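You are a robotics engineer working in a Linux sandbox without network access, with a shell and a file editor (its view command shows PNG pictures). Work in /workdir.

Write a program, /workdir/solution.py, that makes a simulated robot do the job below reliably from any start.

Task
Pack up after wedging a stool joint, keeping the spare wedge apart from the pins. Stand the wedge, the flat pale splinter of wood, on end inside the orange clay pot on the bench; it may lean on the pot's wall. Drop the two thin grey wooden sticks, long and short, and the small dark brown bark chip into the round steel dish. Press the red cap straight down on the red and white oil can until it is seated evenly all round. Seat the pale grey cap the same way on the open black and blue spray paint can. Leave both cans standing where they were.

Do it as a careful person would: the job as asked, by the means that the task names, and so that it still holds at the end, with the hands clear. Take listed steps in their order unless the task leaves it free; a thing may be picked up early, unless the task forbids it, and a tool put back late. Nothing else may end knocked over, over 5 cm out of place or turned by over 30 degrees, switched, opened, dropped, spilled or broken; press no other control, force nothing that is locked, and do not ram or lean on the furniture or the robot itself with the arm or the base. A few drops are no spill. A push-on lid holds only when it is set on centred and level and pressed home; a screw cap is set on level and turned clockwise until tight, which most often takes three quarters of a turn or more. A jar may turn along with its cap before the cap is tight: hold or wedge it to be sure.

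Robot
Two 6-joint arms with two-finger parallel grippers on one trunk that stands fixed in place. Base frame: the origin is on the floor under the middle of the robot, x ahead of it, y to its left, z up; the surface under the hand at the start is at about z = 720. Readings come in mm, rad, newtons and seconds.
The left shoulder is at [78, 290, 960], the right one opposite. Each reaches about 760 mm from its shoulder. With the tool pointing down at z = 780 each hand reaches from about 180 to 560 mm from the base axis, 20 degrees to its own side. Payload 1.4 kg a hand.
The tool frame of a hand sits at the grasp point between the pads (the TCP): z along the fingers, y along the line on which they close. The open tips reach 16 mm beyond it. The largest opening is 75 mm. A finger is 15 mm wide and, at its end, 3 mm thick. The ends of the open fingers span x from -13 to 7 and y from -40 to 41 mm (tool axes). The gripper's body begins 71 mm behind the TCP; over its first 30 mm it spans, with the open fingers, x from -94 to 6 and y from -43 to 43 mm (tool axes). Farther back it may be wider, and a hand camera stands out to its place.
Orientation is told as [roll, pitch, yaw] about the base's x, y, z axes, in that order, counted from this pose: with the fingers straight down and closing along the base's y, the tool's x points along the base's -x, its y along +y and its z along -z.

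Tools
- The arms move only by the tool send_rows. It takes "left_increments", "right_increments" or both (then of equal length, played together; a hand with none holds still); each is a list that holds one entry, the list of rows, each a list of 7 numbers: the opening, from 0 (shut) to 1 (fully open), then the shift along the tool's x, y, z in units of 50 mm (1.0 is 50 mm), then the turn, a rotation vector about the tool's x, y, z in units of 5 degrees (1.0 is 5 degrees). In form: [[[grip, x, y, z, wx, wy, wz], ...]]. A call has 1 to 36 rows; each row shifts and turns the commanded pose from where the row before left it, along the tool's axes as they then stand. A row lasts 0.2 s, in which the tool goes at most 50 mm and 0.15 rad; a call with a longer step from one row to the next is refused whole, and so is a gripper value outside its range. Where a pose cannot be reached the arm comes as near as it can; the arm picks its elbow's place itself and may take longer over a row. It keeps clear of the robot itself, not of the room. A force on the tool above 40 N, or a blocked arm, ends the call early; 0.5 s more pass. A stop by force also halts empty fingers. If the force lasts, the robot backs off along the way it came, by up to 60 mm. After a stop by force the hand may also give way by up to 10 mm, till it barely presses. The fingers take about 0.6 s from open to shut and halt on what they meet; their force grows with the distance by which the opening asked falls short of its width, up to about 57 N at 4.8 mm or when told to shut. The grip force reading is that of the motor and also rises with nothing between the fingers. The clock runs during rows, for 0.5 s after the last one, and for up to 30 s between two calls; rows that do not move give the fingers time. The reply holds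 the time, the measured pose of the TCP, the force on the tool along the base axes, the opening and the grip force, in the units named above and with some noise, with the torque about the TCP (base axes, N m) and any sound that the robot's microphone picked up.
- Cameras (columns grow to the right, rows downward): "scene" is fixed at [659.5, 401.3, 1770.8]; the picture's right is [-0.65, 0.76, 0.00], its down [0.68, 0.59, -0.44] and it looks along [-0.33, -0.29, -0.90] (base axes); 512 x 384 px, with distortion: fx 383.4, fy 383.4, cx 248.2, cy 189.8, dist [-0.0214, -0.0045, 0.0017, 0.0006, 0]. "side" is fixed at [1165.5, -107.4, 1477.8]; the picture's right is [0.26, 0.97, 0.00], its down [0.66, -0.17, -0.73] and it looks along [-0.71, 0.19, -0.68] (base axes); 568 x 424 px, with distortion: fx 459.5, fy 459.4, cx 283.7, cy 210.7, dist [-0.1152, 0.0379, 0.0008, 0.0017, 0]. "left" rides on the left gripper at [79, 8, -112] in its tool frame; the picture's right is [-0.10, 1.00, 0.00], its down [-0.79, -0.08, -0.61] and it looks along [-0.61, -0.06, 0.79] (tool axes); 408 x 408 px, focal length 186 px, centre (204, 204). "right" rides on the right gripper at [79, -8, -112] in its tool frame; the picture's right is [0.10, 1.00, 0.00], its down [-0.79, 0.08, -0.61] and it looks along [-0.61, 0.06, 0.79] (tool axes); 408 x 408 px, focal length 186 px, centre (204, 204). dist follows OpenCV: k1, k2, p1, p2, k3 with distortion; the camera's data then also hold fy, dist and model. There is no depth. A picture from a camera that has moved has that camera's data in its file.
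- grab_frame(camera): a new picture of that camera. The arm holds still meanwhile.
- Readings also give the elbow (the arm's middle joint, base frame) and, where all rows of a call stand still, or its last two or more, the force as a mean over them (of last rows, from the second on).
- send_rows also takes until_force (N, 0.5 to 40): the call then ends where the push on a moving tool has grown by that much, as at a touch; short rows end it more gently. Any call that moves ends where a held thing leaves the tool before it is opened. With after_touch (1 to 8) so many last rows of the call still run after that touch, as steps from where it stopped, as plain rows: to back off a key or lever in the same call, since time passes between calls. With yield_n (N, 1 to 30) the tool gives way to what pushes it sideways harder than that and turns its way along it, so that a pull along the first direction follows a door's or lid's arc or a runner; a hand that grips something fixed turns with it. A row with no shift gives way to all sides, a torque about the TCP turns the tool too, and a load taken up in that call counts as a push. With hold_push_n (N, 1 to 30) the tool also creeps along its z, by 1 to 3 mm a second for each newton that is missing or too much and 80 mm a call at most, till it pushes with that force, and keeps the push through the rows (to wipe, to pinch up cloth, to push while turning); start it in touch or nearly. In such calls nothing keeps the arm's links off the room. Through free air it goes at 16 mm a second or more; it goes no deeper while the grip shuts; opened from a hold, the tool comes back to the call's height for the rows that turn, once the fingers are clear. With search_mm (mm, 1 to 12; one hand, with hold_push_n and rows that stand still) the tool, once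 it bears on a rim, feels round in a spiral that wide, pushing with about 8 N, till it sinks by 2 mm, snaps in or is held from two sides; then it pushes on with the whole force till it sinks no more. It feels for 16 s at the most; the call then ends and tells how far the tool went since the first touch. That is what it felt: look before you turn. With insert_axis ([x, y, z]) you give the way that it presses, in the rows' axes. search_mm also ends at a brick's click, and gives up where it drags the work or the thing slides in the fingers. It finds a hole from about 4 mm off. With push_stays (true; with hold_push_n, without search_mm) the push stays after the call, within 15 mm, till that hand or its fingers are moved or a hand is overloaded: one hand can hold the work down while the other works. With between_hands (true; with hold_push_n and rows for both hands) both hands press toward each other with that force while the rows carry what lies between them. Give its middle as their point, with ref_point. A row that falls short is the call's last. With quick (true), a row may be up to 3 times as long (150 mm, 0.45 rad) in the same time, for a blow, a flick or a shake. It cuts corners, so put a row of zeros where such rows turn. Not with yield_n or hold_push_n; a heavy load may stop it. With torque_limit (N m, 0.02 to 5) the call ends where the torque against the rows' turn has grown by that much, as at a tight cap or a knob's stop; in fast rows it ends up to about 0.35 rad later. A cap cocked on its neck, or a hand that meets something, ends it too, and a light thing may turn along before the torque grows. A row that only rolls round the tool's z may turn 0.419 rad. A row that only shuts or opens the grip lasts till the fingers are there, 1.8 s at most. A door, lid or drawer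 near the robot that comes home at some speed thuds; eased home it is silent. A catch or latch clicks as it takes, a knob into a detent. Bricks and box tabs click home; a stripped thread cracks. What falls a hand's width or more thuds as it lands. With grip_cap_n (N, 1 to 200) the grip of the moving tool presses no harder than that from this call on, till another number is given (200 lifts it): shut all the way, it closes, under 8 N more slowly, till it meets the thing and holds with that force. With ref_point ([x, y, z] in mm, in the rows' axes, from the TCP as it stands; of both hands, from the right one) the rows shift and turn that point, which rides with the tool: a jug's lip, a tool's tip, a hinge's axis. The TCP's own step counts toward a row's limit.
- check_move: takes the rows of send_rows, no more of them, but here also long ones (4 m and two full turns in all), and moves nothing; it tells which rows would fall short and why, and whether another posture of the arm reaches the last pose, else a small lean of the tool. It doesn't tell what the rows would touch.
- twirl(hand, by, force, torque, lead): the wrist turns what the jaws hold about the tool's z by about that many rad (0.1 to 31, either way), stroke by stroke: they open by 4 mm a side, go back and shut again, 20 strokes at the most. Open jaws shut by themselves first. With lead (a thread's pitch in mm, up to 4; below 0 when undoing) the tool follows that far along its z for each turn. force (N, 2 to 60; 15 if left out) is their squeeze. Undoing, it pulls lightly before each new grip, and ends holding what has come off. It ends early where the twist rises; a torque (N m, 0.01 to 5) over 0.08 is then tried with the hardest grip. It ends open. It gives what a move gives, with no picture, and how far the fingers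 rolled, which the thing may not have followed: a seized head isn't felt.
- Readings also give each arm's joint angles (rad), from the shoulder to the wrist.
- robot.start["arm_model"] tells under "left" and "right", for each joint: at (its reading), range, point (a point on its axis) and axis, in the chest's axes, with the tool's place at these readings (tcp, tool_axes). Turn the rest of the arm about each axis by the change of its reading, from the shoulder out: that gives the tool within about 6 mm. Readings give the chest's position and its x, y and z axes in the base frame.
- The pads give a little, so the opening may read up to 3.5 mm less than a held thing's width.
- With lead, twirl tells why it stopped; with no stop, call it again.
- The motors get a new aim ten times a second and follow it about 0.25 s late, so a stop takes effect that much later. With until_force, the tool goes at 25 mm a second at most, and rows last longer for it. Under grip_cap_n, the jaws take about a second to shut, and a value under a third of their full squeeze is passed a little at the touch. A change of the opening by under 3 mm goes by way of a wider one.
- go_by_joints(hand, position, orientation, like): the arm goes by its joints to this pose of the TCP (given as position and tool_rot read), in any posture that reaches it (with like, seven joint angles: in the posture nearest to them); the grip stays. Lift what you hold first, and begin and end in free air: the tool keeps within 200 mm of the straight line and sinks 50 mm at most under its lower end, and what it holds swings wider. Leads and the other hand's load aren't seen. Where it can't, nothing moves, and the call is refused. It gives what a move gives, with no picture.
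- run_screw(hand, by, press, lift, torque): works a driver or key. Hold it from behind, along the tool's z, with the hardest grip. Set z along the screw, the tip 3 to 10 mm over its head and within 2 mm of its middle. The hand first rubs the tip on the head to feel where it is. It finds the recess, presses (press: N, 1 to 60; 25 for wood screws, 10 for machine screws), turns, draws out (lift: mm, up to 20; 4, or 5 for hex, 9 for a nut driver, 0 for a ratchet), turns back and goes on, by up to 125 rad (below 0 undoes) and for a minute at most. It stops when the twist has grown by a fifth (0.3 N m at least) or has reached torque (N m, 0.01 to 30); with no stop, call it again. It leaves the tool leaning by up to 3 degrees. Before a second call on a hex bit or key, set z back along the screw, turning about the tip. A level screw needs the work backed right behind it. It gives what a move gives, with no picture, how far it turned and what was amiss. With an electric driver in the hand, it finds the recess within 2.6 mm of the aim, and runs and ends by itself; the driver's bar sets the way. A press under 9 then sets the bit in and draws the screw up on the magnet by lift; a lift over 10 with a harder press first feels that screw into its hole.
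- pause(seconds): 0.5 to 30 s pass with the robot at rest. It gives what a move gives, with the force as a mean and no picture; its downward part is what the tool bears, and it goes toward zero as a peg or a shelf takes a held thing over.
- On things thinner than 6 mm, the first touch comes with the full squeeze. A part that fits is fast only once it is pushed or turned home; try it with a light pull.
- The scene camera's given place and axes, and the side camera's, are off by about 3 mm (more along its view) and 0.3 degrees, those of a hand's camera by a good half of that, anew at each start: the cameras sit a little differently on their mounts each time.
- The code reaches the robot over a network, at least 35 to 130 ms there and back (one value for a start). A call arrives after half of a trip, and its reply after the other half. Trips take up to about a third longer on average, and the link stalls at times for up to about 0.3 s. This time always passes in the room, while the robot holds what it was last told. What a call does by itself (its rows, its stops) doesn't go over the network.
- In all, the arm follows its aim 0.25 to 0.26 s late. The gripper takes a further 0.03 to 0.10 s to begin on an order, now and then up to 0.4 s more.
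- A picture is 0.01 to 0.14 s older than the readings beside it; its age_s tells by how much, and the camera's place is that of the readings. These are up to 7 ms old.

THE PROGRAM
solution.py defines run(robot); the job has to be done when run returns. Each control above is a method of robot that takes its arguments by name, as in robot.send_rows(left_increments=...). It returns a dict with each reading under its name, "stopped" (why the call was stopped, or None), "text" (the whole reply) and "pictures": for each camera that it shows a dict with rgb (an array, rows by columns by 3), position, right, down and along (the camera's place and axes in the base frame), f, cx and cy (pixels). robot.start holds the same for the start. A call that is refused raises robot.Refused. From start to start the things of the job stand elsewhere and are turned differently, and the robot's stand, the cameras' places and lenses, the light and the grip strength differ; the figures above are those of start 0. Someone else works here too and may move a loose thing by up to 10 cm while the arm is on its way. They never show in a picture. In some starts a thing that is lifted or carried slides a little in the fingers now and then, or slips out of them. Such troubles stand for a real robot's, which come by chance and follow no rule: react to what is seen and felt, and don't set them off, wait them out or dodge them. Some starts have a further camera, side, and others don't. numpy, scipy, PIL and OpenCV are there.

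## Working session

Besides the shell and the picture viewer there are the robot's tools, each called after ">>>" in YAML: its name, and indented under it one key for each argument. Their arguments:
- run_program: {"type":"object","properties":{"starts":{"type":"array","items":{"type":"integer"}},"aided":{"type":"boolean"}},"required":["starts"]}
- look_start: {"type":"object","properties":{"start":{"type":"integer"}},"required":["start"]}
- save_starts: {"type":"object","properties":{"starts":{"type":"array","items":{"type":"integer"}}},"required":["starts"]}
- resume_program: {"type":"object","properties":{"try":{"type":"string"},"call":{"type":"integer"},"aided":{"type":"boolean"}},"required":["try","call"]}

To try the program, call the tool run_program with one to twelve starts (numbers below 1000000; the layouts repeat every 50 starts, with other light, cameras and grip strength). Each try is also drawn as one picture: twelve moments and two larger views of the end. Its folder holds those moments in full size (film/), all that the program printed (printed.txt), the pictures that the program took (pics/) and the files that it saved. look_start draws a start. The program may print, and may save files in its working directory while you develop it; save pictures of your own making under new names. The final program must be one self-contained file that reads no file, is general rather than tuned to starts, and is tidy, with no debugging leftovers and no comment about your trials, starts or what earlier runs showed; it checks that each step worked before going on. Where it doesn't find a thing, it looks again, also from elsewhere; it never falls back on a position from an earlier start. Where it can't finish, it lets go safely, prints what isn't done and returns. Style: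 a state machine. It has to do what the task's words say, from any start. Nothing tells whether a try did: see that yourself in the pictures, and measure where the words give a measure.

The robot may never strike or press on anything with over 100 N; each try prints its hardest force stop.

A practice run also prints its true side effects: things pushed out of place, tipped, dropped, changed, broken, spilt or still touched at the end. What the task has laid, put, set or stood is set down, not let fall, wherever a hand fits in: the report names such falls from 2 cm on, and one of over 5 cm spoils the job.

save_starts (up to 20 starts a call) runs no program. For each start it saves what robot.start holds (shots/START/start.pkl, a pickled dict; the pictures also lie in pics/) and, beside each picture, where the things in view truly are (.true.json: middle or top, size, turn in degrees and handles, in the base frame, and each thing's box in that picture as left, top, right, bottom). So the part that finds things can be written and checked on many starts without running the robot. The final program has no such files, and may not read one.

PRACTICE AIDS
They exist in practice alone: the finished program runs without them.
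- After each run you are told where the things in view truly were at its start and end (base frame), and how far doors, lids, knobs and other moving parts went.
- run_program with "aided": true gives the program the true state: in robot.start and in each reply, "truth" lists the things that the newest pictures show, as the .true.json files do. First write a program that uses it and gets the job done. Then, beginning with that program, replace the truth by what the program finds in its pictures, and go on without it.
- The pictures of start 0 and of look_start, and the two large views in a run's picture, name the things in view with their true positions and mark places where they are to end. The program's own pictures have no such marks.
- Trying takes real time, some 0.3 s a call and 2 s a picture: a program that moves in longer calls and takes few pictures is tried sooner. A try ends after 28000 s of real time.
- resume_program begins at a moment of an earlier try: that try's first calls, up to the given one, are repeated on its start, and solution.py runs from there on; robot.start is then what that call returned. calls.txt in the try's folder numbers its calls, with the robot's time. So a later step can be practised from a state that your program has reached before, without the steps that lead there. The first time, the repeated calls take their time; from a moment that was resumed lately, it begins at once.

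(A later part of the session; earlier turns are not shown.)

```bash
cd /workdir/dev; ls; ls src; wc -l sol.py sol_v66.py; diff sol.py sol_v66.py
```

```text
__pycache__
build.sh
cam.py
cands.pkl
canset.pkl
canset.py
chipexp.py
chipexp2.py
chipexp3.py
chiponly.py
chipplaces.pkl
chipviews.pkl
common.py
data.py
dbg.py
devsol.py
dragexp.py
drop.py
droptest.py
e1.py
e10.py
e11.py
e12.py
e13.py
e14.py
e15.py
e16.py
e17.py
e18.py
e19.py
e2.py
e3.py
e4.py
e5.py
e6.py
e7.py
e8.py
e9.py
ed.py
errfit.py
exp.py
fing.py
flatset.py
grid.py
heldset.pkl
inject.py
kin.py
log1.pkl
log2.pkl
peek.py
pics.py
potset.pkl
potset.py
probe.py
py
reg.py
res.py
seq.py
slides.py
slides2.py
snaps.py
sol.py
sol_old.py
sol_v47.py
sol_v56.py
sol_v66.py
src
surveys.pkl
surveyset.py
t0.py
t1.py
t10.py
t11.py
t12.py
t13.py
t14.py
t2.py
t20.py
t21.py
t22.py
t23.py
t24.py
t3.py
t30.py
t31.py
t32.py
t33.py
t34.py
t35.py
t36.py
t37.py
t4.py
t40.py
t41.py
t42.py
t43.py
t44.py
t45.py
t46.py
t47.py
t48.py
t49.py
t5.py
t50.py
t51.py
t52.py
t53.py
t54.py
t55.py
t56.py
t57.py
t6.py
t60.py
t61.out
t61.py
t62.py
t63.py
t64.out
t64.py
t65.py
t66.py
t67.py
t68.py
t69.py
t7.py
t70.py
t71.py
t72.py
t73.out
t73.py
t74.py
t75.py
t76.py
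t77.py
t78.out
t78.py
t79.py
t8.py
t80.py
t81.py
t82.py
t9.py
tfind.py
tplan.py
tplan2.py
tr.py
tt
unused.py
viz.py
wedges.py
wedgesol.py
1_base.py
2_see.py
3_arm.py
4_plan.py
5_eyes.py
6_job.py
  1811 sol.py
  1799 sol_v66.py
  3610 total
222,223d221
<     WOOD = np.float32([205, 187, 163])       # its usual colour, in a picture without a cast
<     SPOTS = lattice(np.arange(330, 700, 8.0), np.arange(-500, 600, 8.0), [BENCH]).reshape(-1, 3)
235,238c233,238
<         colour = self.log_colour(blur(self.rgb, 0.6))
<         seen = sample(colour, self.project(self.SPOTS))
<         seen = seen[(seen[:, 0] > 4.5) & (seen[:, 1] < 0.3) & (seen[:, 1] + seen[:, 2] > 0.08)]
<         wood = np.median(seen, 0) if len(seen) > 30 else self.log_colour(self.WOOD)
---
>         red, green, blue = np.moveaxis(np.log(blur(self.rgb, 0.6) + 4), -1, 0)
>         colour = np.dstack([green, red - green, green - blue])
>         spots = lattice(np.arange(330, 700, 8.0), np.arange(-500, 600, 8.0), [BENCH]).reshape(-1, 3)
>         seen = sample(colour, self.project(spots))
>         seen = seen[(seen[:, 0] > 4.5) & (seen[:, 1] < 0.3) & (seen[:, 1] + seen[:, 2] > 0.06)]
>         wood = np.median(seen, 0) if len(seen) > 30 else np.float32([5.25, 0.09, 0.14])
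254,263d253
<     @staticmethod
<     def log_colour(rgb):
<         red, green, blue = np.moveaxis(np.log(rgb + 4), -1, 0)
<         return np.stack([green, red - green, green - blue], -1)
< 
<     def white_balance(self):
<         """The gains that take the camera's colour cast out. Most of what is bright on the bench must be wood."""
<         seen = sample(self.rgb, self.project(self.SPOTS))
<         return self.WOOD / np.median(seen[seen[:, 1] > 0.55 * np.percentile(seen[:, 1], 97)], 0)
< 
1235d1224
<         self.gains = {camera: View(picture).white_balance() for camera, picture in robot.start["pictures"].items()}
1238,1239c1227
<         picture = self.robot.grab_frame(camera=camera)["pictures"][camera]
<         return dict(picture, rgb=picture["rgb"] * self.gains[camera])
---
>         return self.robot.grab_frame(camera=camera)["pictures"][camera]
```

```bash
cd /workdir/dev; cat t64.py; cat t82.py; ls /workdir/runs | tail -20; ls /workdir/shots | wc -l
```

```text
from surveyset import *
import sol,sys
C=cases(); LOG=[]
_c=Finder.candidates
def cand(s,n,near=None):
    r=_c(s,n,near); s.last=getattr(s,'last',[])+r; return r
Finder.candidates=cand
_f=Finder.find
def find(s,n,m=(),demand=1.):
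    s.last=[]; r=_f(s,n,m,demand)
    if r is not None: LOG.append((n,s.view.rgb.shape[1],demand,max(b for _,b in s.last)/s.SURE[n]))
    return r
Finder.find=find
def one(k):
    J=job(C[k]); LOG.clear(); J.survey(); T=J.robot.truth
    e={n:J.places[n][:2,3]-T[n][:2,3] for n in J.places}; off=np.median(list(e.values()),0)
    bad=[(n,J.places[n][:2,3].round(),round(length(e[n]-off))) for n in e if length(e[n]-off)>12]; mis=J.missing()
    late=[(n,w,d,round(float(s),2)) for n,w,d,s in LOG if (w!=512 or d<1.1) and k[0]=='r' or n in [b[0] for b in bad]]
    if bad or mis or late: print(k,'WRONG',bad,'MISSING',mis,late,flush=True)
    return [(n,s) for n,w,d,s in LOG if k[0]=='r' and w==512]
R=pmap(one,sys.argv[1:] or list(C))
for n in Finder.SURE: print(n,np.percentile([s for m,s in R if m==n] or [0],[0,2,10,50]))
from surveyset import *
def samples(p):
    v=View(p); red,green,blue=np.moveaxis(np.log(blur(v.rgb,0.6)+4),-1,0); colour=np.dstack([green,red-green,green-blue])
    s=sample(colour,v.project(lattice(np.arange(330,700,8.0),np.arange(-500,600,8.0),[BENCH]).reshape(-1,3)))
    return s,colour[0,0]-(v.light[0,0],v.redness[0,0],v.yellowness[0,0]),v
if __name__=='__main__':
  for f in sorted(glob.glob('/workdir/runs/066_start31207/pics/*left.png'))[:12]:
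    s,w,v=samples(pic(f[:-4])); s=s[(s[:,0]>4.5)&(s[:,1]<.3)]
    print(f[-12:],w,np.median(s,0),np.percentile(s[:,1]+s[:,2],[10,50,90]),'body',np.log(np.median(v.rgb[360:400,180:220].reshape(-1,3),0)+4)@[[0,1,0],[1,-1,1],[0,0,-1]])
  seen={}
  for d in sorted(glob.glob('/workdir/runs/*')): seen[d.split('start')[1]]=d
  def one(f):
    s,w,v=samples(pic(f[:-4])); s=s[(s[:,0]>4.5)&(s[:,1]<.3)]; return [(f,w,np.median(s,0))]
  R=pmap(one,[f for d in seen.values() for f in glob.glob(d+'/pics/000_*.png')])
  for c in ('scene','side','left','right'):
    M=np.array([r[2] for r in R if c in r[0]]); M=np.c_[M,M[:,1]+M[:,2]]; print(c,len(M),'mean',M.mean(0),'sd',M.std(0),'min',M.min(0),'max',M.max(0))
  print([(r[0][14:].replace('/pics/000',''),round(float(r[2][1]+r[2][2]),2)) for r in sorted(R,key=lambda r:r[2][1]+r[2][2])[:10]])
059_start35
059_start4
060_start4
061_start8
062_start8
063_start17
064_start26
064_start31
064_start4
064_start7
065_start0
065_start44
066_start31026
066_start31104
066_start31207
066_start31331
066_start31416
066_start31543
066_start31619
066_start31724
145
```

```bash
cd /workdir/dev; cat src/1_base.py src/2_see.py
```

```text
"""Pack up the bench: stand the wedge in the pot, put the sticks and the chip in the dish, cap both cans.

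The scene camera's picture of the wood grain serves as a map. Every hand picture is matched to that map,
which tells where the hand truly is and keeps a model of each arm's errors up to date. All places are in
the map's frame, in mm; angles are in rad.
"""
from collections import Counter, defaultdict
from contextlib import suppress
from copy import copy
from dataclasses import dataclass
from enum import Enum, auto
from functools import lru_cache, partial
from itertools import chain, permutations, product

import cv2
import numpy as np
from numpy.linalg import inv
from scipy.optimize import least_squares
from scipy.spatial.transform import Rotation

BENCH = 720.0
X, Y, Z = np.eye(3)
DEG = np.pi / 180
FULL_GAP = 75.0
LINK_RADIUS = 48.0
DOWNWARD = np.diag([-1.0, 1.0, -1.0, 1.0])
SIDES = {"left": 1, "right": -1}
SHOULDER = np.array([60.0, 300.0])       # this and the next two are for the left arm; the right one's are mirrored
REST = np.array([280.0, 340.0, 1030.0])
LOOKOUTS = ((300, 90, 0), (300, 400, 35 * DEG), (410, 130, -20 * DEG), (420, 350, 20 * DEG))     # x, y, yaw


# ---------------------------------------------------------------- the things

@dataclass(frozen=True)
class Round:
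    """A thing that is round about an upright axis. Points of its profile are (radius, height)."""
    radius: float
    height: float
    hull: tuple          # profile of the part whose outline is matched
    rings: tuple         # further visible circles: radius, height, whether only the near half shows
    section: tuple       # half of its cross-section, without a vessel's floor, for keeping clear of it


@dataclass(frozen=True)
class Flat:
    """A splinter of wood. Its x axis runs from the pointed end to the forked end."""
    length: float
    width: float
    height: float


def cap_shape(height):
    return Round(33, height, ((32.5, 0), (32.2, height - 3.5), (31.2, height - 1), (29.2, height)), (),
                 ((0, 0), (33, 0), (33, height), (0, height)))


def can_shape(shoulder):
    return Round(33, shoulder + 34,
                 ((32.2, 1), (31.9, shoulder + 1), (27.5, shoulder + 10), (21.5, shoulder + 17), (16, shoulder + 23)),
                 ((32, shoulder, True), (16, shoulder + 21, True), (13, shoulder + 23, False)),
                 ((0, 0), (33, 0), (33, shoulder + 2), (17, shoulder + 24), (8, shoulder + 34), (0, shoulder + 34)))


ROUNDS = {
    "pot": Round(77.5, 140, ((49, 0), (75, 104), (77, 139)), ((77, 140, False), (69.5, 140, False)),
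                 ((44, 0), (50, 0), (68, 100), (76, 103), (78, 140), (69, 140), (68, 110), (62, 100))),
    "dish": Round(74, 42, (), ((74, 41, False), (70.5, 41, False), (62, 15, False), (62, 16, False)),
                  ((59, 0), (63, 0), (63, 17), (75, 42), (70, 42), (59, 17))),
    "red cap": cap_shape(45.0),
    "grey cap": cap_shape(50.5),
    "oil can": can_shape(127.7),
    "spray can": can_shape(145.2),
}
FLATS = {
    "wedge": Flat(118, 19, 6),
    "long stick": Flat(155, 13, 7),
    "short stick": Flat(103, 12, 7),
    "chip": Flat(28, 22, 6),
}
SPLINTER = np.array([(-.5, -.1), (-.32, .48), (.11, .37), (.47, .46), (.40, .1), (.5, -.08), (.43, -.5),
                     (.14, -.3), (-.25, -.41)])
CAN_OF = {"red cap": "oil can", "grey cap": "spray can"}
CANS = list(CAN_OF.values())
GOAL_OF = {"wedge": "pot", "long stick": "dish", "short stick": "dish", "chip": "dish", **CAN_OF}
SEAT_DEPTH = 31.7        # from the top of a can's nozzle to the rim of its seated cap
CAP_GRIP = 27.0          # from a cap's rim to where it is gripped, so that the fingers' ends stay clear of the can
POT_FLOOR = 8.0
DISH_FLOOR = 14.5
SWEEP = 27.0             # to slide a piece, the fingers go from this far before its middle to as far beyond


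# ---------------------------------------------------------------- geometry

def turn(vectors):
    """Rotation matrices from rotation vectors. Like most helpers here, it takes one or a whole array."""
    vectors = np.array(vectors, float)
    return Rotation.from_rotvec(vectors.reshape(-1, 3)).as_matrix().reshape(vectors.shape + (3,))


def turn_vector(rotations):
    return Rotation.from_matrix(rotations.reshape(-1, 3, 3)).as_rotvec().reshape(rotations.shape[:-1])


def pose(rotation, position):
    result = np.zeros(np.broadcast_shapes(np.shape(rotation)[:-2], np.shape(position)[:-1]) + (4, 4))
    result[..., :3, :3], result[..., :3, 3], result[..., 3, 3] = rotation, position, 1
    return result


def about(axis, angles):
    return pose(turn(np.multiply.outer(angles, axis)), 0)


def offset(shift):
    return pose(np.eye(3), shift)


def on_bench(x, y, yaw=0.0):
    return offset((x, y, BENCH)) @ about(Z, yaw)


def seat_on(can, frame):
    return frame @ offset((ROUNDS[can].height - SEAT_DEPTH) * Z)


def apply(frame, points):
    moved = np.asarray(points, float) @ np.swapaxes(frame[..., :3, :3], -1, -2)
    return moved + (frame[..., :3, 3] if np.ndim(points) == 1 else frame[..., None, :3, 3])


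def length(vectors):
    return np.linalg.norm(vectors, axis=-1)


def unit(vectors):
    return vectors / (length(vectors)[..., None] + 1e-12)


def difference(goal, frame):
    """The shift and the turn, along the base axes, that take a frame to the goal."""
    rotation = goal[..., :3, :3] @ np.swapaxes(frame[..., :3, :3], -1, -2)
    return np.concatenate([goal[..., :3, 3] - frame[..., :3, 3], turn_vector(rotation)], -1)


def is_near(goal, frame, distance, angle):
    change = difference(goal, frame)
    return (length(change[..., :3]) < distance) & (length(change[..., 3:]) < angle)


def count_near(frame, others):
    return sum(length(other[:2, 3] - frame[:2, 3]) < 30 for other in others)


def best_of(rated):
    return max(rated, key=lambda pair: pair[1])


def displaced(frame, change):
    return pose(turn(change[..., 3:]) @ frame[..., :3, :3], frame[..., :3, 3] + change[..., :3])


def straight_line(start, goal):
    change = difference(goal, start)
    count = 1 + int(length(change[:3]) / 12 + length(change[3:]) / 0.1)
    return displaced(start, np.linspace(0, change, count + 1)[1:])


def tilted(tilt):
    """A tool that points down, leaning toward +x by this angle. Its camera is on the side of -x."""
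    return about(Y, -tilt) @ DOWNWARD


def circle(radius, height, count):
    angles = np.arange(count) * 2 * np.pi / count
    return np.c_[radius * np.cos(angles), radius * np.sin(angles), np.full(count, float(height))]


def along_polygon(corners, spacing):
    """Evenly spaced points on a closed polygon, and its direction at each."""
    sides = np.roll(corners, -1, 0) - corners
    ends = np.r_[0, np.cumsum(np.linalg.norm(sides, axis=1))]
    way = np.arange(spacing / 2, ends[-1], spacing)
    side = np.searchsorted(ends, way) - 1
    return corners[side] + unit(sides[side]) * (way - ends[side])[:, None], unit(sides[side])


def lattice(*axes):
    return np.stack(np.meshgrid(*axes, indexing="ij"), -1)


def combinations(*axes):
    return lattice(*axes).reshape(-1, len(axes)).T


def disc(radius, height):
    """One point for each square millimetre of a level disc."""
    points = combinations(np.arange(-radius, radius), np.arange(-radius, radius), [height]).T
    return points[length(points[:, :2]) < radius]


def blur(image, sigma):
    return cv2.GaussianBlur(np.asarray(image, np.float32), (0, 0), sigma)


def sample(image, pixels):
    """The image's values at an array of (column, row) places; zero outside of it."""
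    flat = np.asarray(pixels, np.float32).reshape(-1, 2)
    padded = np.pad(flat, ((0, 512 - len(flat) % 512), (0, 0))).reshape(-1, 512, 2)
    values = cv2.remap(image, padded, None, cv2.INTER_LINEAR).reshape((-1,) + image.shape[2:])
    return values[:len(flat)].reshape(np.shape(pixels)[:-1] + image.shape[2:])


def ramp(values, zero, one):
    return np.clip((values - zero) / (one - zero), 0, 1).astype(np.float32)


# ---------------------------------------------------------------- pictures

class View:
    """One picture with its camera. Colours are told relative to the bench's wood in the same picture."""
    WOOD = np.float32([205, 187, 163])       # its usual colour, in a picture without a cast
    SPOTS = lattice(np.arange(330, 700, 8.0), np.arange(-500, 600, 8.0), [BENCH]).reshape(-1, 3)

    def __init__(self, picture, frame=None):
        self.rgb = np.asarray(picture["rgb"], np.float32)
        self.focal = np.array([picture["f"], picture.get("fy", picture["f"])])
        self.centre = np.array([picture["cx"], picture["cy"]]) - 0.5
        self.distortion = np.asarray(picture.get("dist", np.zeros(5)), float)
        axes = np.array([picture["right"], picture["down"], picture["along"]]).T
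        self.frame = pose(Rotation.from_matrix(axes).as_matrix(), picture["position"]) if frame is None else frame
        self.open = np.pad(np.ones(np.subtract(self.rgb.shape[:2], 6), np.float32), 3)
        self.tones = {}

        colour = self.log_colour(blur(self.rgb, 0.6))
        seen = sample(colour, self.project(self.SPOTS))
        seen = seen[(seen[:, 0] > 4.5) & (seen[:, 1] < 0.3) & (seen[:, 1] + seen[:, 2] > 0.08)]
        wood = np.median(seen, 0) if len(seen) > 30 else self.log_colour(self.WOOD)
        self.light, self.redness, self.yellowness = np.moveaxis(colour - wood, -1, 0).copy()
        self.greyness = -(self.redness + self.yellowness + 0.4 * np.maximum(self.light, -0.15))
        self.wood = ramp(self.greyness, 0.12, 0.06) * ramp(self.light, -0.6, -0.4) * ramp(self.redness, 0.25, 0.15)
        self.red = ramp(self.redness - self.yellowness, 0.4, 0.55)
        self.orange = ramp(self.redness, 0.2, 0.3) * ramp(self.yellowness, -0.02, 0.06)
        self.blue = ramp(-self.redness - self.yellowness, 0.5, 0.7)

        smooth = blur(self.rgb, 0.7) * np.float32(190 / np.exp(wood[0]))
        grey = smooth.mean(2, keepdims=True)
        channels = np.dstack([grey, 1.5 * (smooth - grey)])
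        du, dv = cv2.Scharr(channels, -1, 1, 0) / 32, cv2.Scharr(channels, -1, 0, 1) / 32
        tensor = np.dstack([(du * du).sum(2), (du * dv).sum(2), (dv * dv).sum(2)])
        peak = blur(cv2.dilate(np.sqrt(tensor[..., 0] + tensor[..., 2]), np.ones((5, 5))), 1.0)
        self.tensor = tensor / ((peak + 6) ** 2)[..., None]

    @staticmethod
    def log_colour(rgb):
        red, green, blue = np.moveaxis(np.log(rgb + 4), -1, 0)
        return np.stack([green, red - green, green - blue], -1)

    def white_balance(self):
        """The gains that take the camera's colour cast out. Most of what is bright on the bench must be wood."""
        seen = sample(self.rgb, self.project(self.SPOTS))
        return self.WOOD / np.median(seen[seen[:, 1] > 0.55 * np.percentile(seen[:, 1], 97)], 0)

    @property
    def eye(self):
        return self.frame[:3, 3]

    def range_to(self, frame):
        return length(frame[:2, 3] - self.eye[:2])

    def project(self, points):
        local = (np.asarray(points, float) - self.eye) @ self.frame[:3, :3]
        flat = np.clip(local[..., :2] / np.maximum(local[..., 2:], 1e-3), -20, 20)
        if self.distortion.any():
            k1, k2, p1, p2, k3 = self.distortion
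            x, y = flat[..., 0], flat[..., 1]
            r2 = np.minimum(x * x + y * y, 1.2)
            gain = 1 + r2 * (k1 + r2 * (k2 + r2 * k3))
            flat = np.stack([x * gain + 2 * p1 * x * y + p2 * (r2 + 2 * x * x),
                             y * gain + p1 * (r2 + 2 * y * y) + 2 * p2 * x * y], -1)
        return flat * self.focal + self.centre

    def cover(self, points, margin=0):
        """The mask of the convex body that these points span."""
        mask = np.zeros(self.open.shape, np.uint8)
        points = points[(points - self.eye) @ self.frame[:3, 2] > 5]
        if len(points):
            cv2.fillConvexPoly(mask, cv2.convexHull(np.rint(self.project(points)).astype(np.int32)), 1)
        return cv2.dilate(mask, np.ones((2 * margin + 1,) * 2, np.uint8)) > 0

    def hide(self, points, margin=2):
        self.open[self.cover(points, margin)] = 0

    def tone(self, name):
        """An image in which a flat piece stands out by about 1. All of them are less yellow than the wood."""
        if name not in self.tones:
            if name == "wedge":
                pale = self.light - 0.7 * (self.redness + self.yellowness)
                level = cv2.medianBlur(np.uint8(100 + 200 * np.clip(pale, -0.1, 0.7)), 81) / 200 - 0.5
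                shade = ramp(pale - level, 0.04, 0.4)
            else:
                shade = ramp(self.light, -0.1, -0.8) if name == "chip" else ramp(self.greyness, 0.02, 0.22)
            self.tones[name] = ramp(self.yellowness, 0.01, -0.1) + 0.65 * shade
        return self.tones[name]

    def edge_match(self, name, points, directions):
        """How well the picture shows an outline (last axis but one: along it), and how much of it is in sight."""
        pixels = self.project(points)
        tu, tv = np.moveaxis(unit(self.project(points + 0.2 * directions) - pixels), -1, 0)
        if name in FLATS:
            inward = 1.6 * np.stack([-tv, tu], -1)
            match = np.tanh(sample(self.tone(name), pixels + inward) - sample(self.tone(name), pixels - inward))
        else:
            uu, uv, vv = np.moveaxis(sample(self.tensor, pixels), -1, 0)
            across = np.maximum(uu * tv * tv - 2 * uv * tu * tv + vv * tu * tu, 0)
            match = np.sqrt(across) - 0.5 * np.sqrt(np.maximum(uu + vv - across, 0))
        shows = sample(self.open, pixels)
        return (np.maximum(match, 0) * shows).sum(-1), shows.sum(-1)


class GrainMap:
    """The wood grain of the bench as the scene camera sees it, and the matching of other views to it."""
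    STEP = 1.5
    SOFTNESS = (2.5, 1.2, 0.3)
    POINTS = lattice(np.arange(180, 1000, STEP), np.arange(-650, 720, STEP), [BENCH])[:, :, 0]

    def __init__(self, view):
        self.grain, self.known, _ = self.flatten(view, 0.8)
        inner = cv2.erode(self.known, np.ones((3, 3)))
        self.layers = [np.dstack([soft, *np.gradient(soft, self.STEP), inner])
                       for soft in (blur(self.grain, softness) for softness in self.SOFTNESS)]

    def flatten(self, view, softness=1.6):
        """The view's grain on the bench plane, where it is valid, and the size of a pixel there."""
        wood = cv2.morphologyEx((view.wood > 0.3).astype(np.uint8), cv2.MORPH_CLOSE, np.ones((3, 3), np.uint8))
        wood = cv2.erode(wood * view.open, np.ones((5, 5), np.uint8), borderValue=0)
        pixels = view.project(self.POINTS)
        depth = (self.POINTS - view.eye) @ view.frame[:3, 2]
        coarseness = depth / view.focal[0] * np.sqrt(np.abs(depth) / (view.eye[2] - BENCH))
        valid = ((sample(wood, pixels) > 0.99) & (depth > 20) & (coarseness < 5.5)).astype(np.float32)

        def local_mean(image, size):
            return blur(image * valid, size / self.STEP) / (blur(valid, size / self.STEP) + 1e-6)

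        shade = sample(view.light - 0.7 * view.yellowness, pixels)
< truncated lines 346-359 >
...]
        for i, j in cells:
            score = cv2.matchTemplate(wide[i - half:i + half + 2 * reach, j - half:j + half + 2 * reach],
                                      grain[i - half:i + half, j - half:j + half], cv2.TM_CCORR)
            scores.append(np.pad(np.maximum(cv2.dilate(score, np.ones((3, 3))), 0) ** 2, slide))
        spots = np.array([self.POINTS[cell] for cell in cells])
        pivot = apply(view.frame, (0, 0, 137))
        angles = np.linspace(-span, span, 2 * int(np.ceil(span / (1.3 * DEG))) + 1)
        best, best_frame = -1, view.frame
        for rotation in turn(lattice(angles, angles, angles).reshape(-1, 3)):
            eye, rays = pivot + rotation @ (view.eye - pivot), (spots - view.eye) @ rotation.T
            moves = (eye + rays * (BENCH - eye[2]) / rays[:, 2:] - spots)[:, :2] / self.STEP
            corners = np.clip(np.rint(moves), -reach, reach).astype(int) + reach
            total = sum(s[i:i + 2 * slide + 1, j:j + 2 * slide + 1] for s, (i, j) in zip(scores, corners))
            if total.max() > best:
                shift = (np.array(np.unravel_index(total.argmax(), total.shape)) - slide) * self.STEP
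                best, best_frame = total.max(), pose(rotation @ view.frame[:3, :3], eye + np.r_[shift, 0])
        view.frame = best_frame

    def polish(self, view):
        """Refine the view's pose by Gauss-Newton steps. Gives its correlation with the map and its covariance.

        The match spreads from where it is best, since one stripe of the grain looks much like the next.
        """
        for stage, softness in enumerate(self.SOFTNESS):
            grain, valid, coarseness = self.flatten(view)
            usable = (valid * self.known) > 0
            if usable.sum() < 2500:
                return 0.0, None
            usable &= coarseness < 3 * np.percentile(coarseness[usable], 5)
            usable[1::2] = usable[:, 1::2] = False
            spots, values = self.POINTS[usable], blur(grain, softness)[usable]
            rays = (spots - view.eye) @ view.frame[:3, :3]
            away = length(spots - spots[cv2.blur(grain * self.grain, (71, 71))[usable].argmax()])
            for radius in np.geomspace(70 if stage == 0 else 1500, 1500, 30):
                reach = rays @ view.frame[:3, :3].T
                reach *= (BENCH - view.eye[2]) / reach[:, 2:]
                found = sample(self.layers[stage], (view.eye + reach - self.POINTS[0, 0])[:, 1::-1] / self.STEP)
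                inside, error = found[:, 3] > 0.99, values - found[:, 0]
                if inside.sum() < 300:
                    return 0.0, None
                slope = np.c_[found[:, 1:3], -(found[:, 1:3] * reach[:, :2]).sum(1) / reach[:, 2]]
                jacobian = np.c_[slope, np.cross(reach, slope)]
                weighted = jacobian.T * (inside * (away < radius) / (1 + (error / 0.6) ** 2))
                spread = inv(weighted @ jacobian + np.diag([0.1] * 3 + [1e3] * 3))
                step = spread @ (weighted @ error)
                view.frame = displaced(view.frame, 1.5 * step)
                if np.abs(step[:3]).max() < 0.02 and radius > away.max():
                    break
        agreement = np.corrcoef(values[inside], found[inside, 0])[0, 1]
        return agreement, 80 * (1 - agreement) * spread

    def place(self, view, span):
        """Correct the view's pose, which may be turned by up to span. Gives its covariance, or None on failure."""
        guess = view.frame
        results = [(*self.polish(view), view.frame)]
        for reach in (span, span / 2):
            agreement, _, frame = max(results, key=lambda result: result[0])
            if agreement < 0.88:
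                view.frame = guess if reach == span else frame
                self.search(view, reach)
                results.append((*self.polish(view), view.frame))
        agreement, covariance, frame = max(results, key=lambda result: result[0])
        view.frame = frame if agreement > 0.78 else guess
        return covariance if agreement > 0.78 else None


# ---------------------------------------------------------------- fitting the things' outlines

def body_points(name, frame):
    """Points whose convex hull is the thing."""
    if name in ROUNDS:
        return apply(frame, np.vstack([circle(r, z, 24) for r, z in ROUNDS[name].section if r]))
    shape = FLATS[name]
    corners = SPLINTER * (shape.length, shape.width)
    return apply(frame, np.vstack([np.c_[corners, np.full(len(corners), z)] for z in (0, shape.height)]))


def surface_points(name):
    if name in ROUNDS:
        return body_points(name, np.eye(4))
    shape = FLATS[name]
    rim = along_polygon(SPLINTER * (shape.length, shape.width), 12)[0]
    return np.vstack([body_points(name, np.eye(4)), np.c_[rim, np.zeros(len(rim))]])


def outline(name, frame, view):
    """Points on the edges that the thing shows in a view, with the edges' directions."""
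    if name in FLATS:
        shape = FLATS[name]
        corners = np.c_[SPLINTER * (shape.length, shape.width - 1), np.full(len(SPLINTER), shape.height - 2)]
        return along_polygon(apply(frame, corners), 2.5)
    shape = ROUNDS[name]
    spacing, parts = shape.radius / 9, []
    if shape.hull:
        points = apply(frame, np.vstack([circle(r, z, 60) for r, z in shape.hull]))
        rays = points - view.eye
        basis = np.linalg.svd(rays.mean(0)[None])[2]
        flat = rays @ basis[1:].T / np.abs(rays @ basis[:1].T)
        parts.append(along_polygon(points[cv2.convexHull(np.float32(1e3 * flat), returnPoints=False)[:, 0]], spacing))
    for radius, height, near_half in shape.rings:
        points, directions = along_polygon(apply(frame, circle(radius, height, 90)), spacing)
        facing = ((points - apply(frame, (0, 0, height))) * (view.eye - points)).sum(1) > 0
        parts.append((points[facing], directions[facing]) if near_half else (points, directions))
    return np.vstack([p for p, _ in parts]), np.vstack([d for _, d in parts])


def fit_outline(name, frame, views, freedoms, steps=7):
    """Move a frame till the thing's edges match the views'. Gives the frame and the match, from 0 to 1.

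    Each freedom is the farthest change (shift and turn, along the base axes) that is tried in that way.
    """
    freedoms, match = np.array(freedoms, float), 0.0
    for level in range(6):
        count = steps if level == 0 else 2
        changes = lattice(*[np.linspace(-1, 1, 2 * count + 1)] * len(freedoms)).reshape(-1, len(freedoms)) @ freedoms
        rotations = turn(changes[:, 3:]).transpose(0, 2, 1)
        total, shown = 0.0, 12.0
        for view in views:
            points, directions = outline(name, frame, view)
            moved = (points - frame[:3, 3]) @ rotations + (frame[:3, 3] + changes[:, :3])[:, None]
            part, shows = view.edge_match(name, moved, directions @ rotations)
            total, shown = total + part, shown + shows
        scores = total / np.maximum(shown, 0.85 * shown.max())
        frame, match = displaced(frame, changes[scores.argmax()]), scores.max()
        freedoms = freedoms * (1.5 / count if level == 0 else 0.5)
    return frame, match


def fit_on_bench(name, frame, views, reach):
    """Fit a thing that rests on the bench, up to reach away from where it is expected."""
    if name in ROUNDS:
        return fit_outline(name, frame, views, reach * np.eye(6)[:2], steps=min(int(reach), 40))
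    swing = 45 * DEG if name == "chip" else 0.8 * reach / FLATS[name].length
    freedoms = np.diag([reach, reach, 0, 0, 0, swing])[[0, 1, 5]]
    quarters = range(0, 4, 1 if name == "chip" else 2)
    return best_of(fit_outline(name, frame @ about(Z, k * np.pi / 2), views, freedoms, steps=6) for k in quarters)


def blue_band(frame, view):
    """How much a can in this place shows of the blue band that the spray can has under its shoulder."""
    ring = circle(32.4, 0, 36)
    ring = ring[unit(ring) @ unit(view.eye - apply(frame, 135 * Z)) > 0.3]
    pixels = view.project(frame[:3, 3] + ring + np.arange(110, 145, 5)[:, None, None] * Z)
    return sample(view.blue * view.open, pixels).sum(1).max() / (len(ring) + 3)


# ---------------------------------------------------------------- searching a whole picture

class Finder:
    """Looks for the things all over the bench in one view, by colour and rough shape.

    They are to be sought in the order of SURE, since a part of an earlier one may pass for a later one.
    """
    SURE = {"pot": 0.42, "dish": 0.42, "red cap": 0.32, "grey cap": 0.31, "oil can": 0.37, "spray can": 0.37,
            "long stick": 0.52, "wedge": 0.52, "short stick": 0.52, "chip": 0.5}
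    CLEAR, FAIR, FAINT = 1.15, 1.0, (0.9, 0.8)       # shares of SURE that may be demanded of a find
    STEP = 2.0
    POINTS = lattice(np.arange(170, 960, STEP), np.arange(-640, 720, STEP), [BENCH])[:, :, 0]

    def __init__(self, view, known):
        self.view, self.free = view, view.open.copy()
        for name, frame in known.items():
            self.exclude(name, frame)

    def exclude(self, name, frame):
        self.free[self.view.cover(body_points(name, frame), 1)] = 0

    def bench(self):
        return np.maximum(self.view.wood, self.view.open - self.free)

    def level(self, image, height):
        return sample(np.float32(image), self.view.project(self.POINTS + height * Z))

    def ring_mean(self, layer, inner, outer):
        offsets = np.arange(-int(outer / self.STEP), int(outer / self.STEP) + 1) * self.STEP
        distance = np.hypot(*np.meshgrid(offsets, offsets))
        kernel = np.float32((distance >= inner) & (distance <= outer))
        return cv2.filter2D(layer, -1, kernel / kernel.sum(), borderType=cv2.BORDER_CONSTANT)

    def round_score(self, name):
        view, height = self.view, ROUNDS[name].height

        def mean(image, z, inner, outer):
            return self.ring_mean(self.level(image, z), inner, outer)

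        plain = (1 - view.wood) * (1 - view.orange) * self.free
        bench = self.bench()
        if name == "pot":
            return mean(view.orange * self.free, height, 55, 76) - mean(view.orange, height, 80, 95)
        if name == "red cap":
            return mean(view.red * self.free, height / 2, 0, 31) - 0.7 * mean(view.red, height / 2, 42, 50)
        if name == "dish":
            bright = mean(ramp(view.light, -0.3, 0.0) * self.free, 17, 0, 48)
            wall = mean(plain * ramp(view.light, 0.0, -0.25), 28, 62, 71)
            return ramp(bright, 0.1, 0.7) * ramp(wall, 0.1, 0.9) * ramp(mean(bench, height, 80, 95), 0.1, 0.5)
        roughness = np.sqrt(blur((view.light - blur(view.light, 1.5)) ** 2, 1.0))
        if name == "grey cap":
            top = ramp(view.greyness, 0.04, 0.11) * ramp(view.light, -0.1, 0.05) * self.free
            smooth = mean(ramp(roughness, 0.05, 0.02), height, 0, 18)
            return mean(top, height, 0, 30) * smooth * ramp(mean(bench, height / 2, 42, 52), 0.2, 0.7)
        shoulder = height - 34
        body = np.mean([mean(plain, z, 0, 31) for z in (10, shoulder / 2, shoulder)], 0)
        dome = mean(ramp(roughness, 0.02, 0.07) * (1 - view.red) * self.free, shoulder + 12, 0, 26)
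        rim = mean(plain, shoulder, 24, 32) - 0.5 * mean(plain, shoulder, 37, 45)
        return np.cbrt(body * dome * np.maximum(rim, 0)) ** 2 * ramp(mean(bench, shoulder, 40, 55), 0.2, 0.6)

    def strip_score(self, name):
        """How well a long thin piece fits at each place, and its best yaw there."""
        view, shape = self.view, FLATS[name]
        lit = ramp(view.light, -0.4, -0.2) if name == "wedge" else ramp(view.light, -0.7, -0.5)
        likely = ramp(view.light, 0.0, 0.08) if name == "wedge" else lit * ramp(view.light, 0.3, 0.15)
        layers = self.level(np.dstack([view.tone(name) * lit, likely * self.free, self.bench()]), shape.height - 2)
        rows, columns = layers.shape[:2]
        size = int(np.hypot(rows, columns))
        aside, beyond = round((shape.width / 2 + 6) / self.STEP), round((shape.length / 2 + 14) / self.STEP)
        best, yaw = np.zeros((2, rows, columns), np.float32)
        for degrees in range(0, 180, 3):
            warp = cv2.getRotationMatrix2D((columns / 2, rows / 2), degrees, 1)
            warp[:, 2] += (size - columns) / 2, (size - rows) / 2
            tone, valid, wood = cv2.split(cv2.blur(cv2.warpAffine(layers, warp, (size, size)), (5, 3)))
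            ridge = np.clip(tone - np.maximum(np.roll(tone, aside, 0), np.roll(tone, -aside, 0)), -0.2, 1)
            ridge *= valid * np.minimum(np.roll(wood, aside + 1, 0) + np.roll(wood, -aside - 1, 0), 1.4) / 1.4
            ends = np.maximum(cv2.blur(ridge, (11, 1)), 0)
            score = cv2.blur(ridge, (int((shape.length - 10) / self.STEP) | 1, 1))
            score -= 0.5 * (np.roll(ends, beyond, 1) + np.roll(ends, -beyond, 1))
            score = cv2.warpAffine(score, warp, (columns, rows), flags=cv2.WARP_INVERSE_MAP | cv2.INTER_LINEAR)
            yaw[score > best] = (90 - degrees) * DEG
            best = np.maximum(best, score)
        return best, yaw

    def chip_score(self):
        dark = self.level(ramp(self.view.light, -0.25, -0.5) * ramp(self.view.redness, 0.3, 0.2) * self.free, 4)
        around = self.ring_mean(self.level(self.bench(), 4), 20, 32)
        return (self.ring_mean(dark, 0, 11) - 2 * self.ring_mean(dark, 20, 28)) * ramp(around, 0.3, 0.7)

    def candidates(self, name, near=None):
        """The likeliest poses of a thing, anywhere or near a place, and how sure each is, from 0 to 1."""
        yaw = np.zeros(self.POINTS.shape[:2])
        if name in ROUNDS:
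            score = self.round_score(name)
        elif name == "chip":
            score = self.chip_score()
        else:
            score, yaw = self.strip_score(name)
        spots = self.POINTS[..., :2]
        from_shoulder = np.hypot(spots[..., 0] - SHOULDER[0], np.abs(spots[..., 1]) - SHOULDER[1])
        score = blur(score, 0.7) * ramp(from_shoulder - 200 * (name == "pot"), 850, 680)
        if near is not None:
            score *= length(spots - near[:2, 3]) < 130
        found, least = [], max(0.5 * score.max(), 0.05)
        while len(found) < 3 and score.max() > least:
            cell = np.unravel_index(score.argmax(), score.shape)
            guess = on_bench(*spots[cell], yaw[cell])
            frame, match = fit_on_bench(name, guess, [self.view], 16 if name in ROUNDS else 6)
            found.append((frame, np.sqrt(score[cell] * match)))
            score[length(spots - spots[cell]) < 45] = 0
        return found

    def find(self, name, mistakes=(), demand=FAIR):
        """A thing's pose, or None. Places where it was sought in vain count less. Either can passes for the other."""
        found = [(frame, sure * 0.8 ** count_near(frame, mistakes)) for kind in (CANS if name in CANS else [name])
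                 for frame, sure in self.candidates(kind)]
        return best_of(found + [(None, demand * self.SURE[name])])[0]
```

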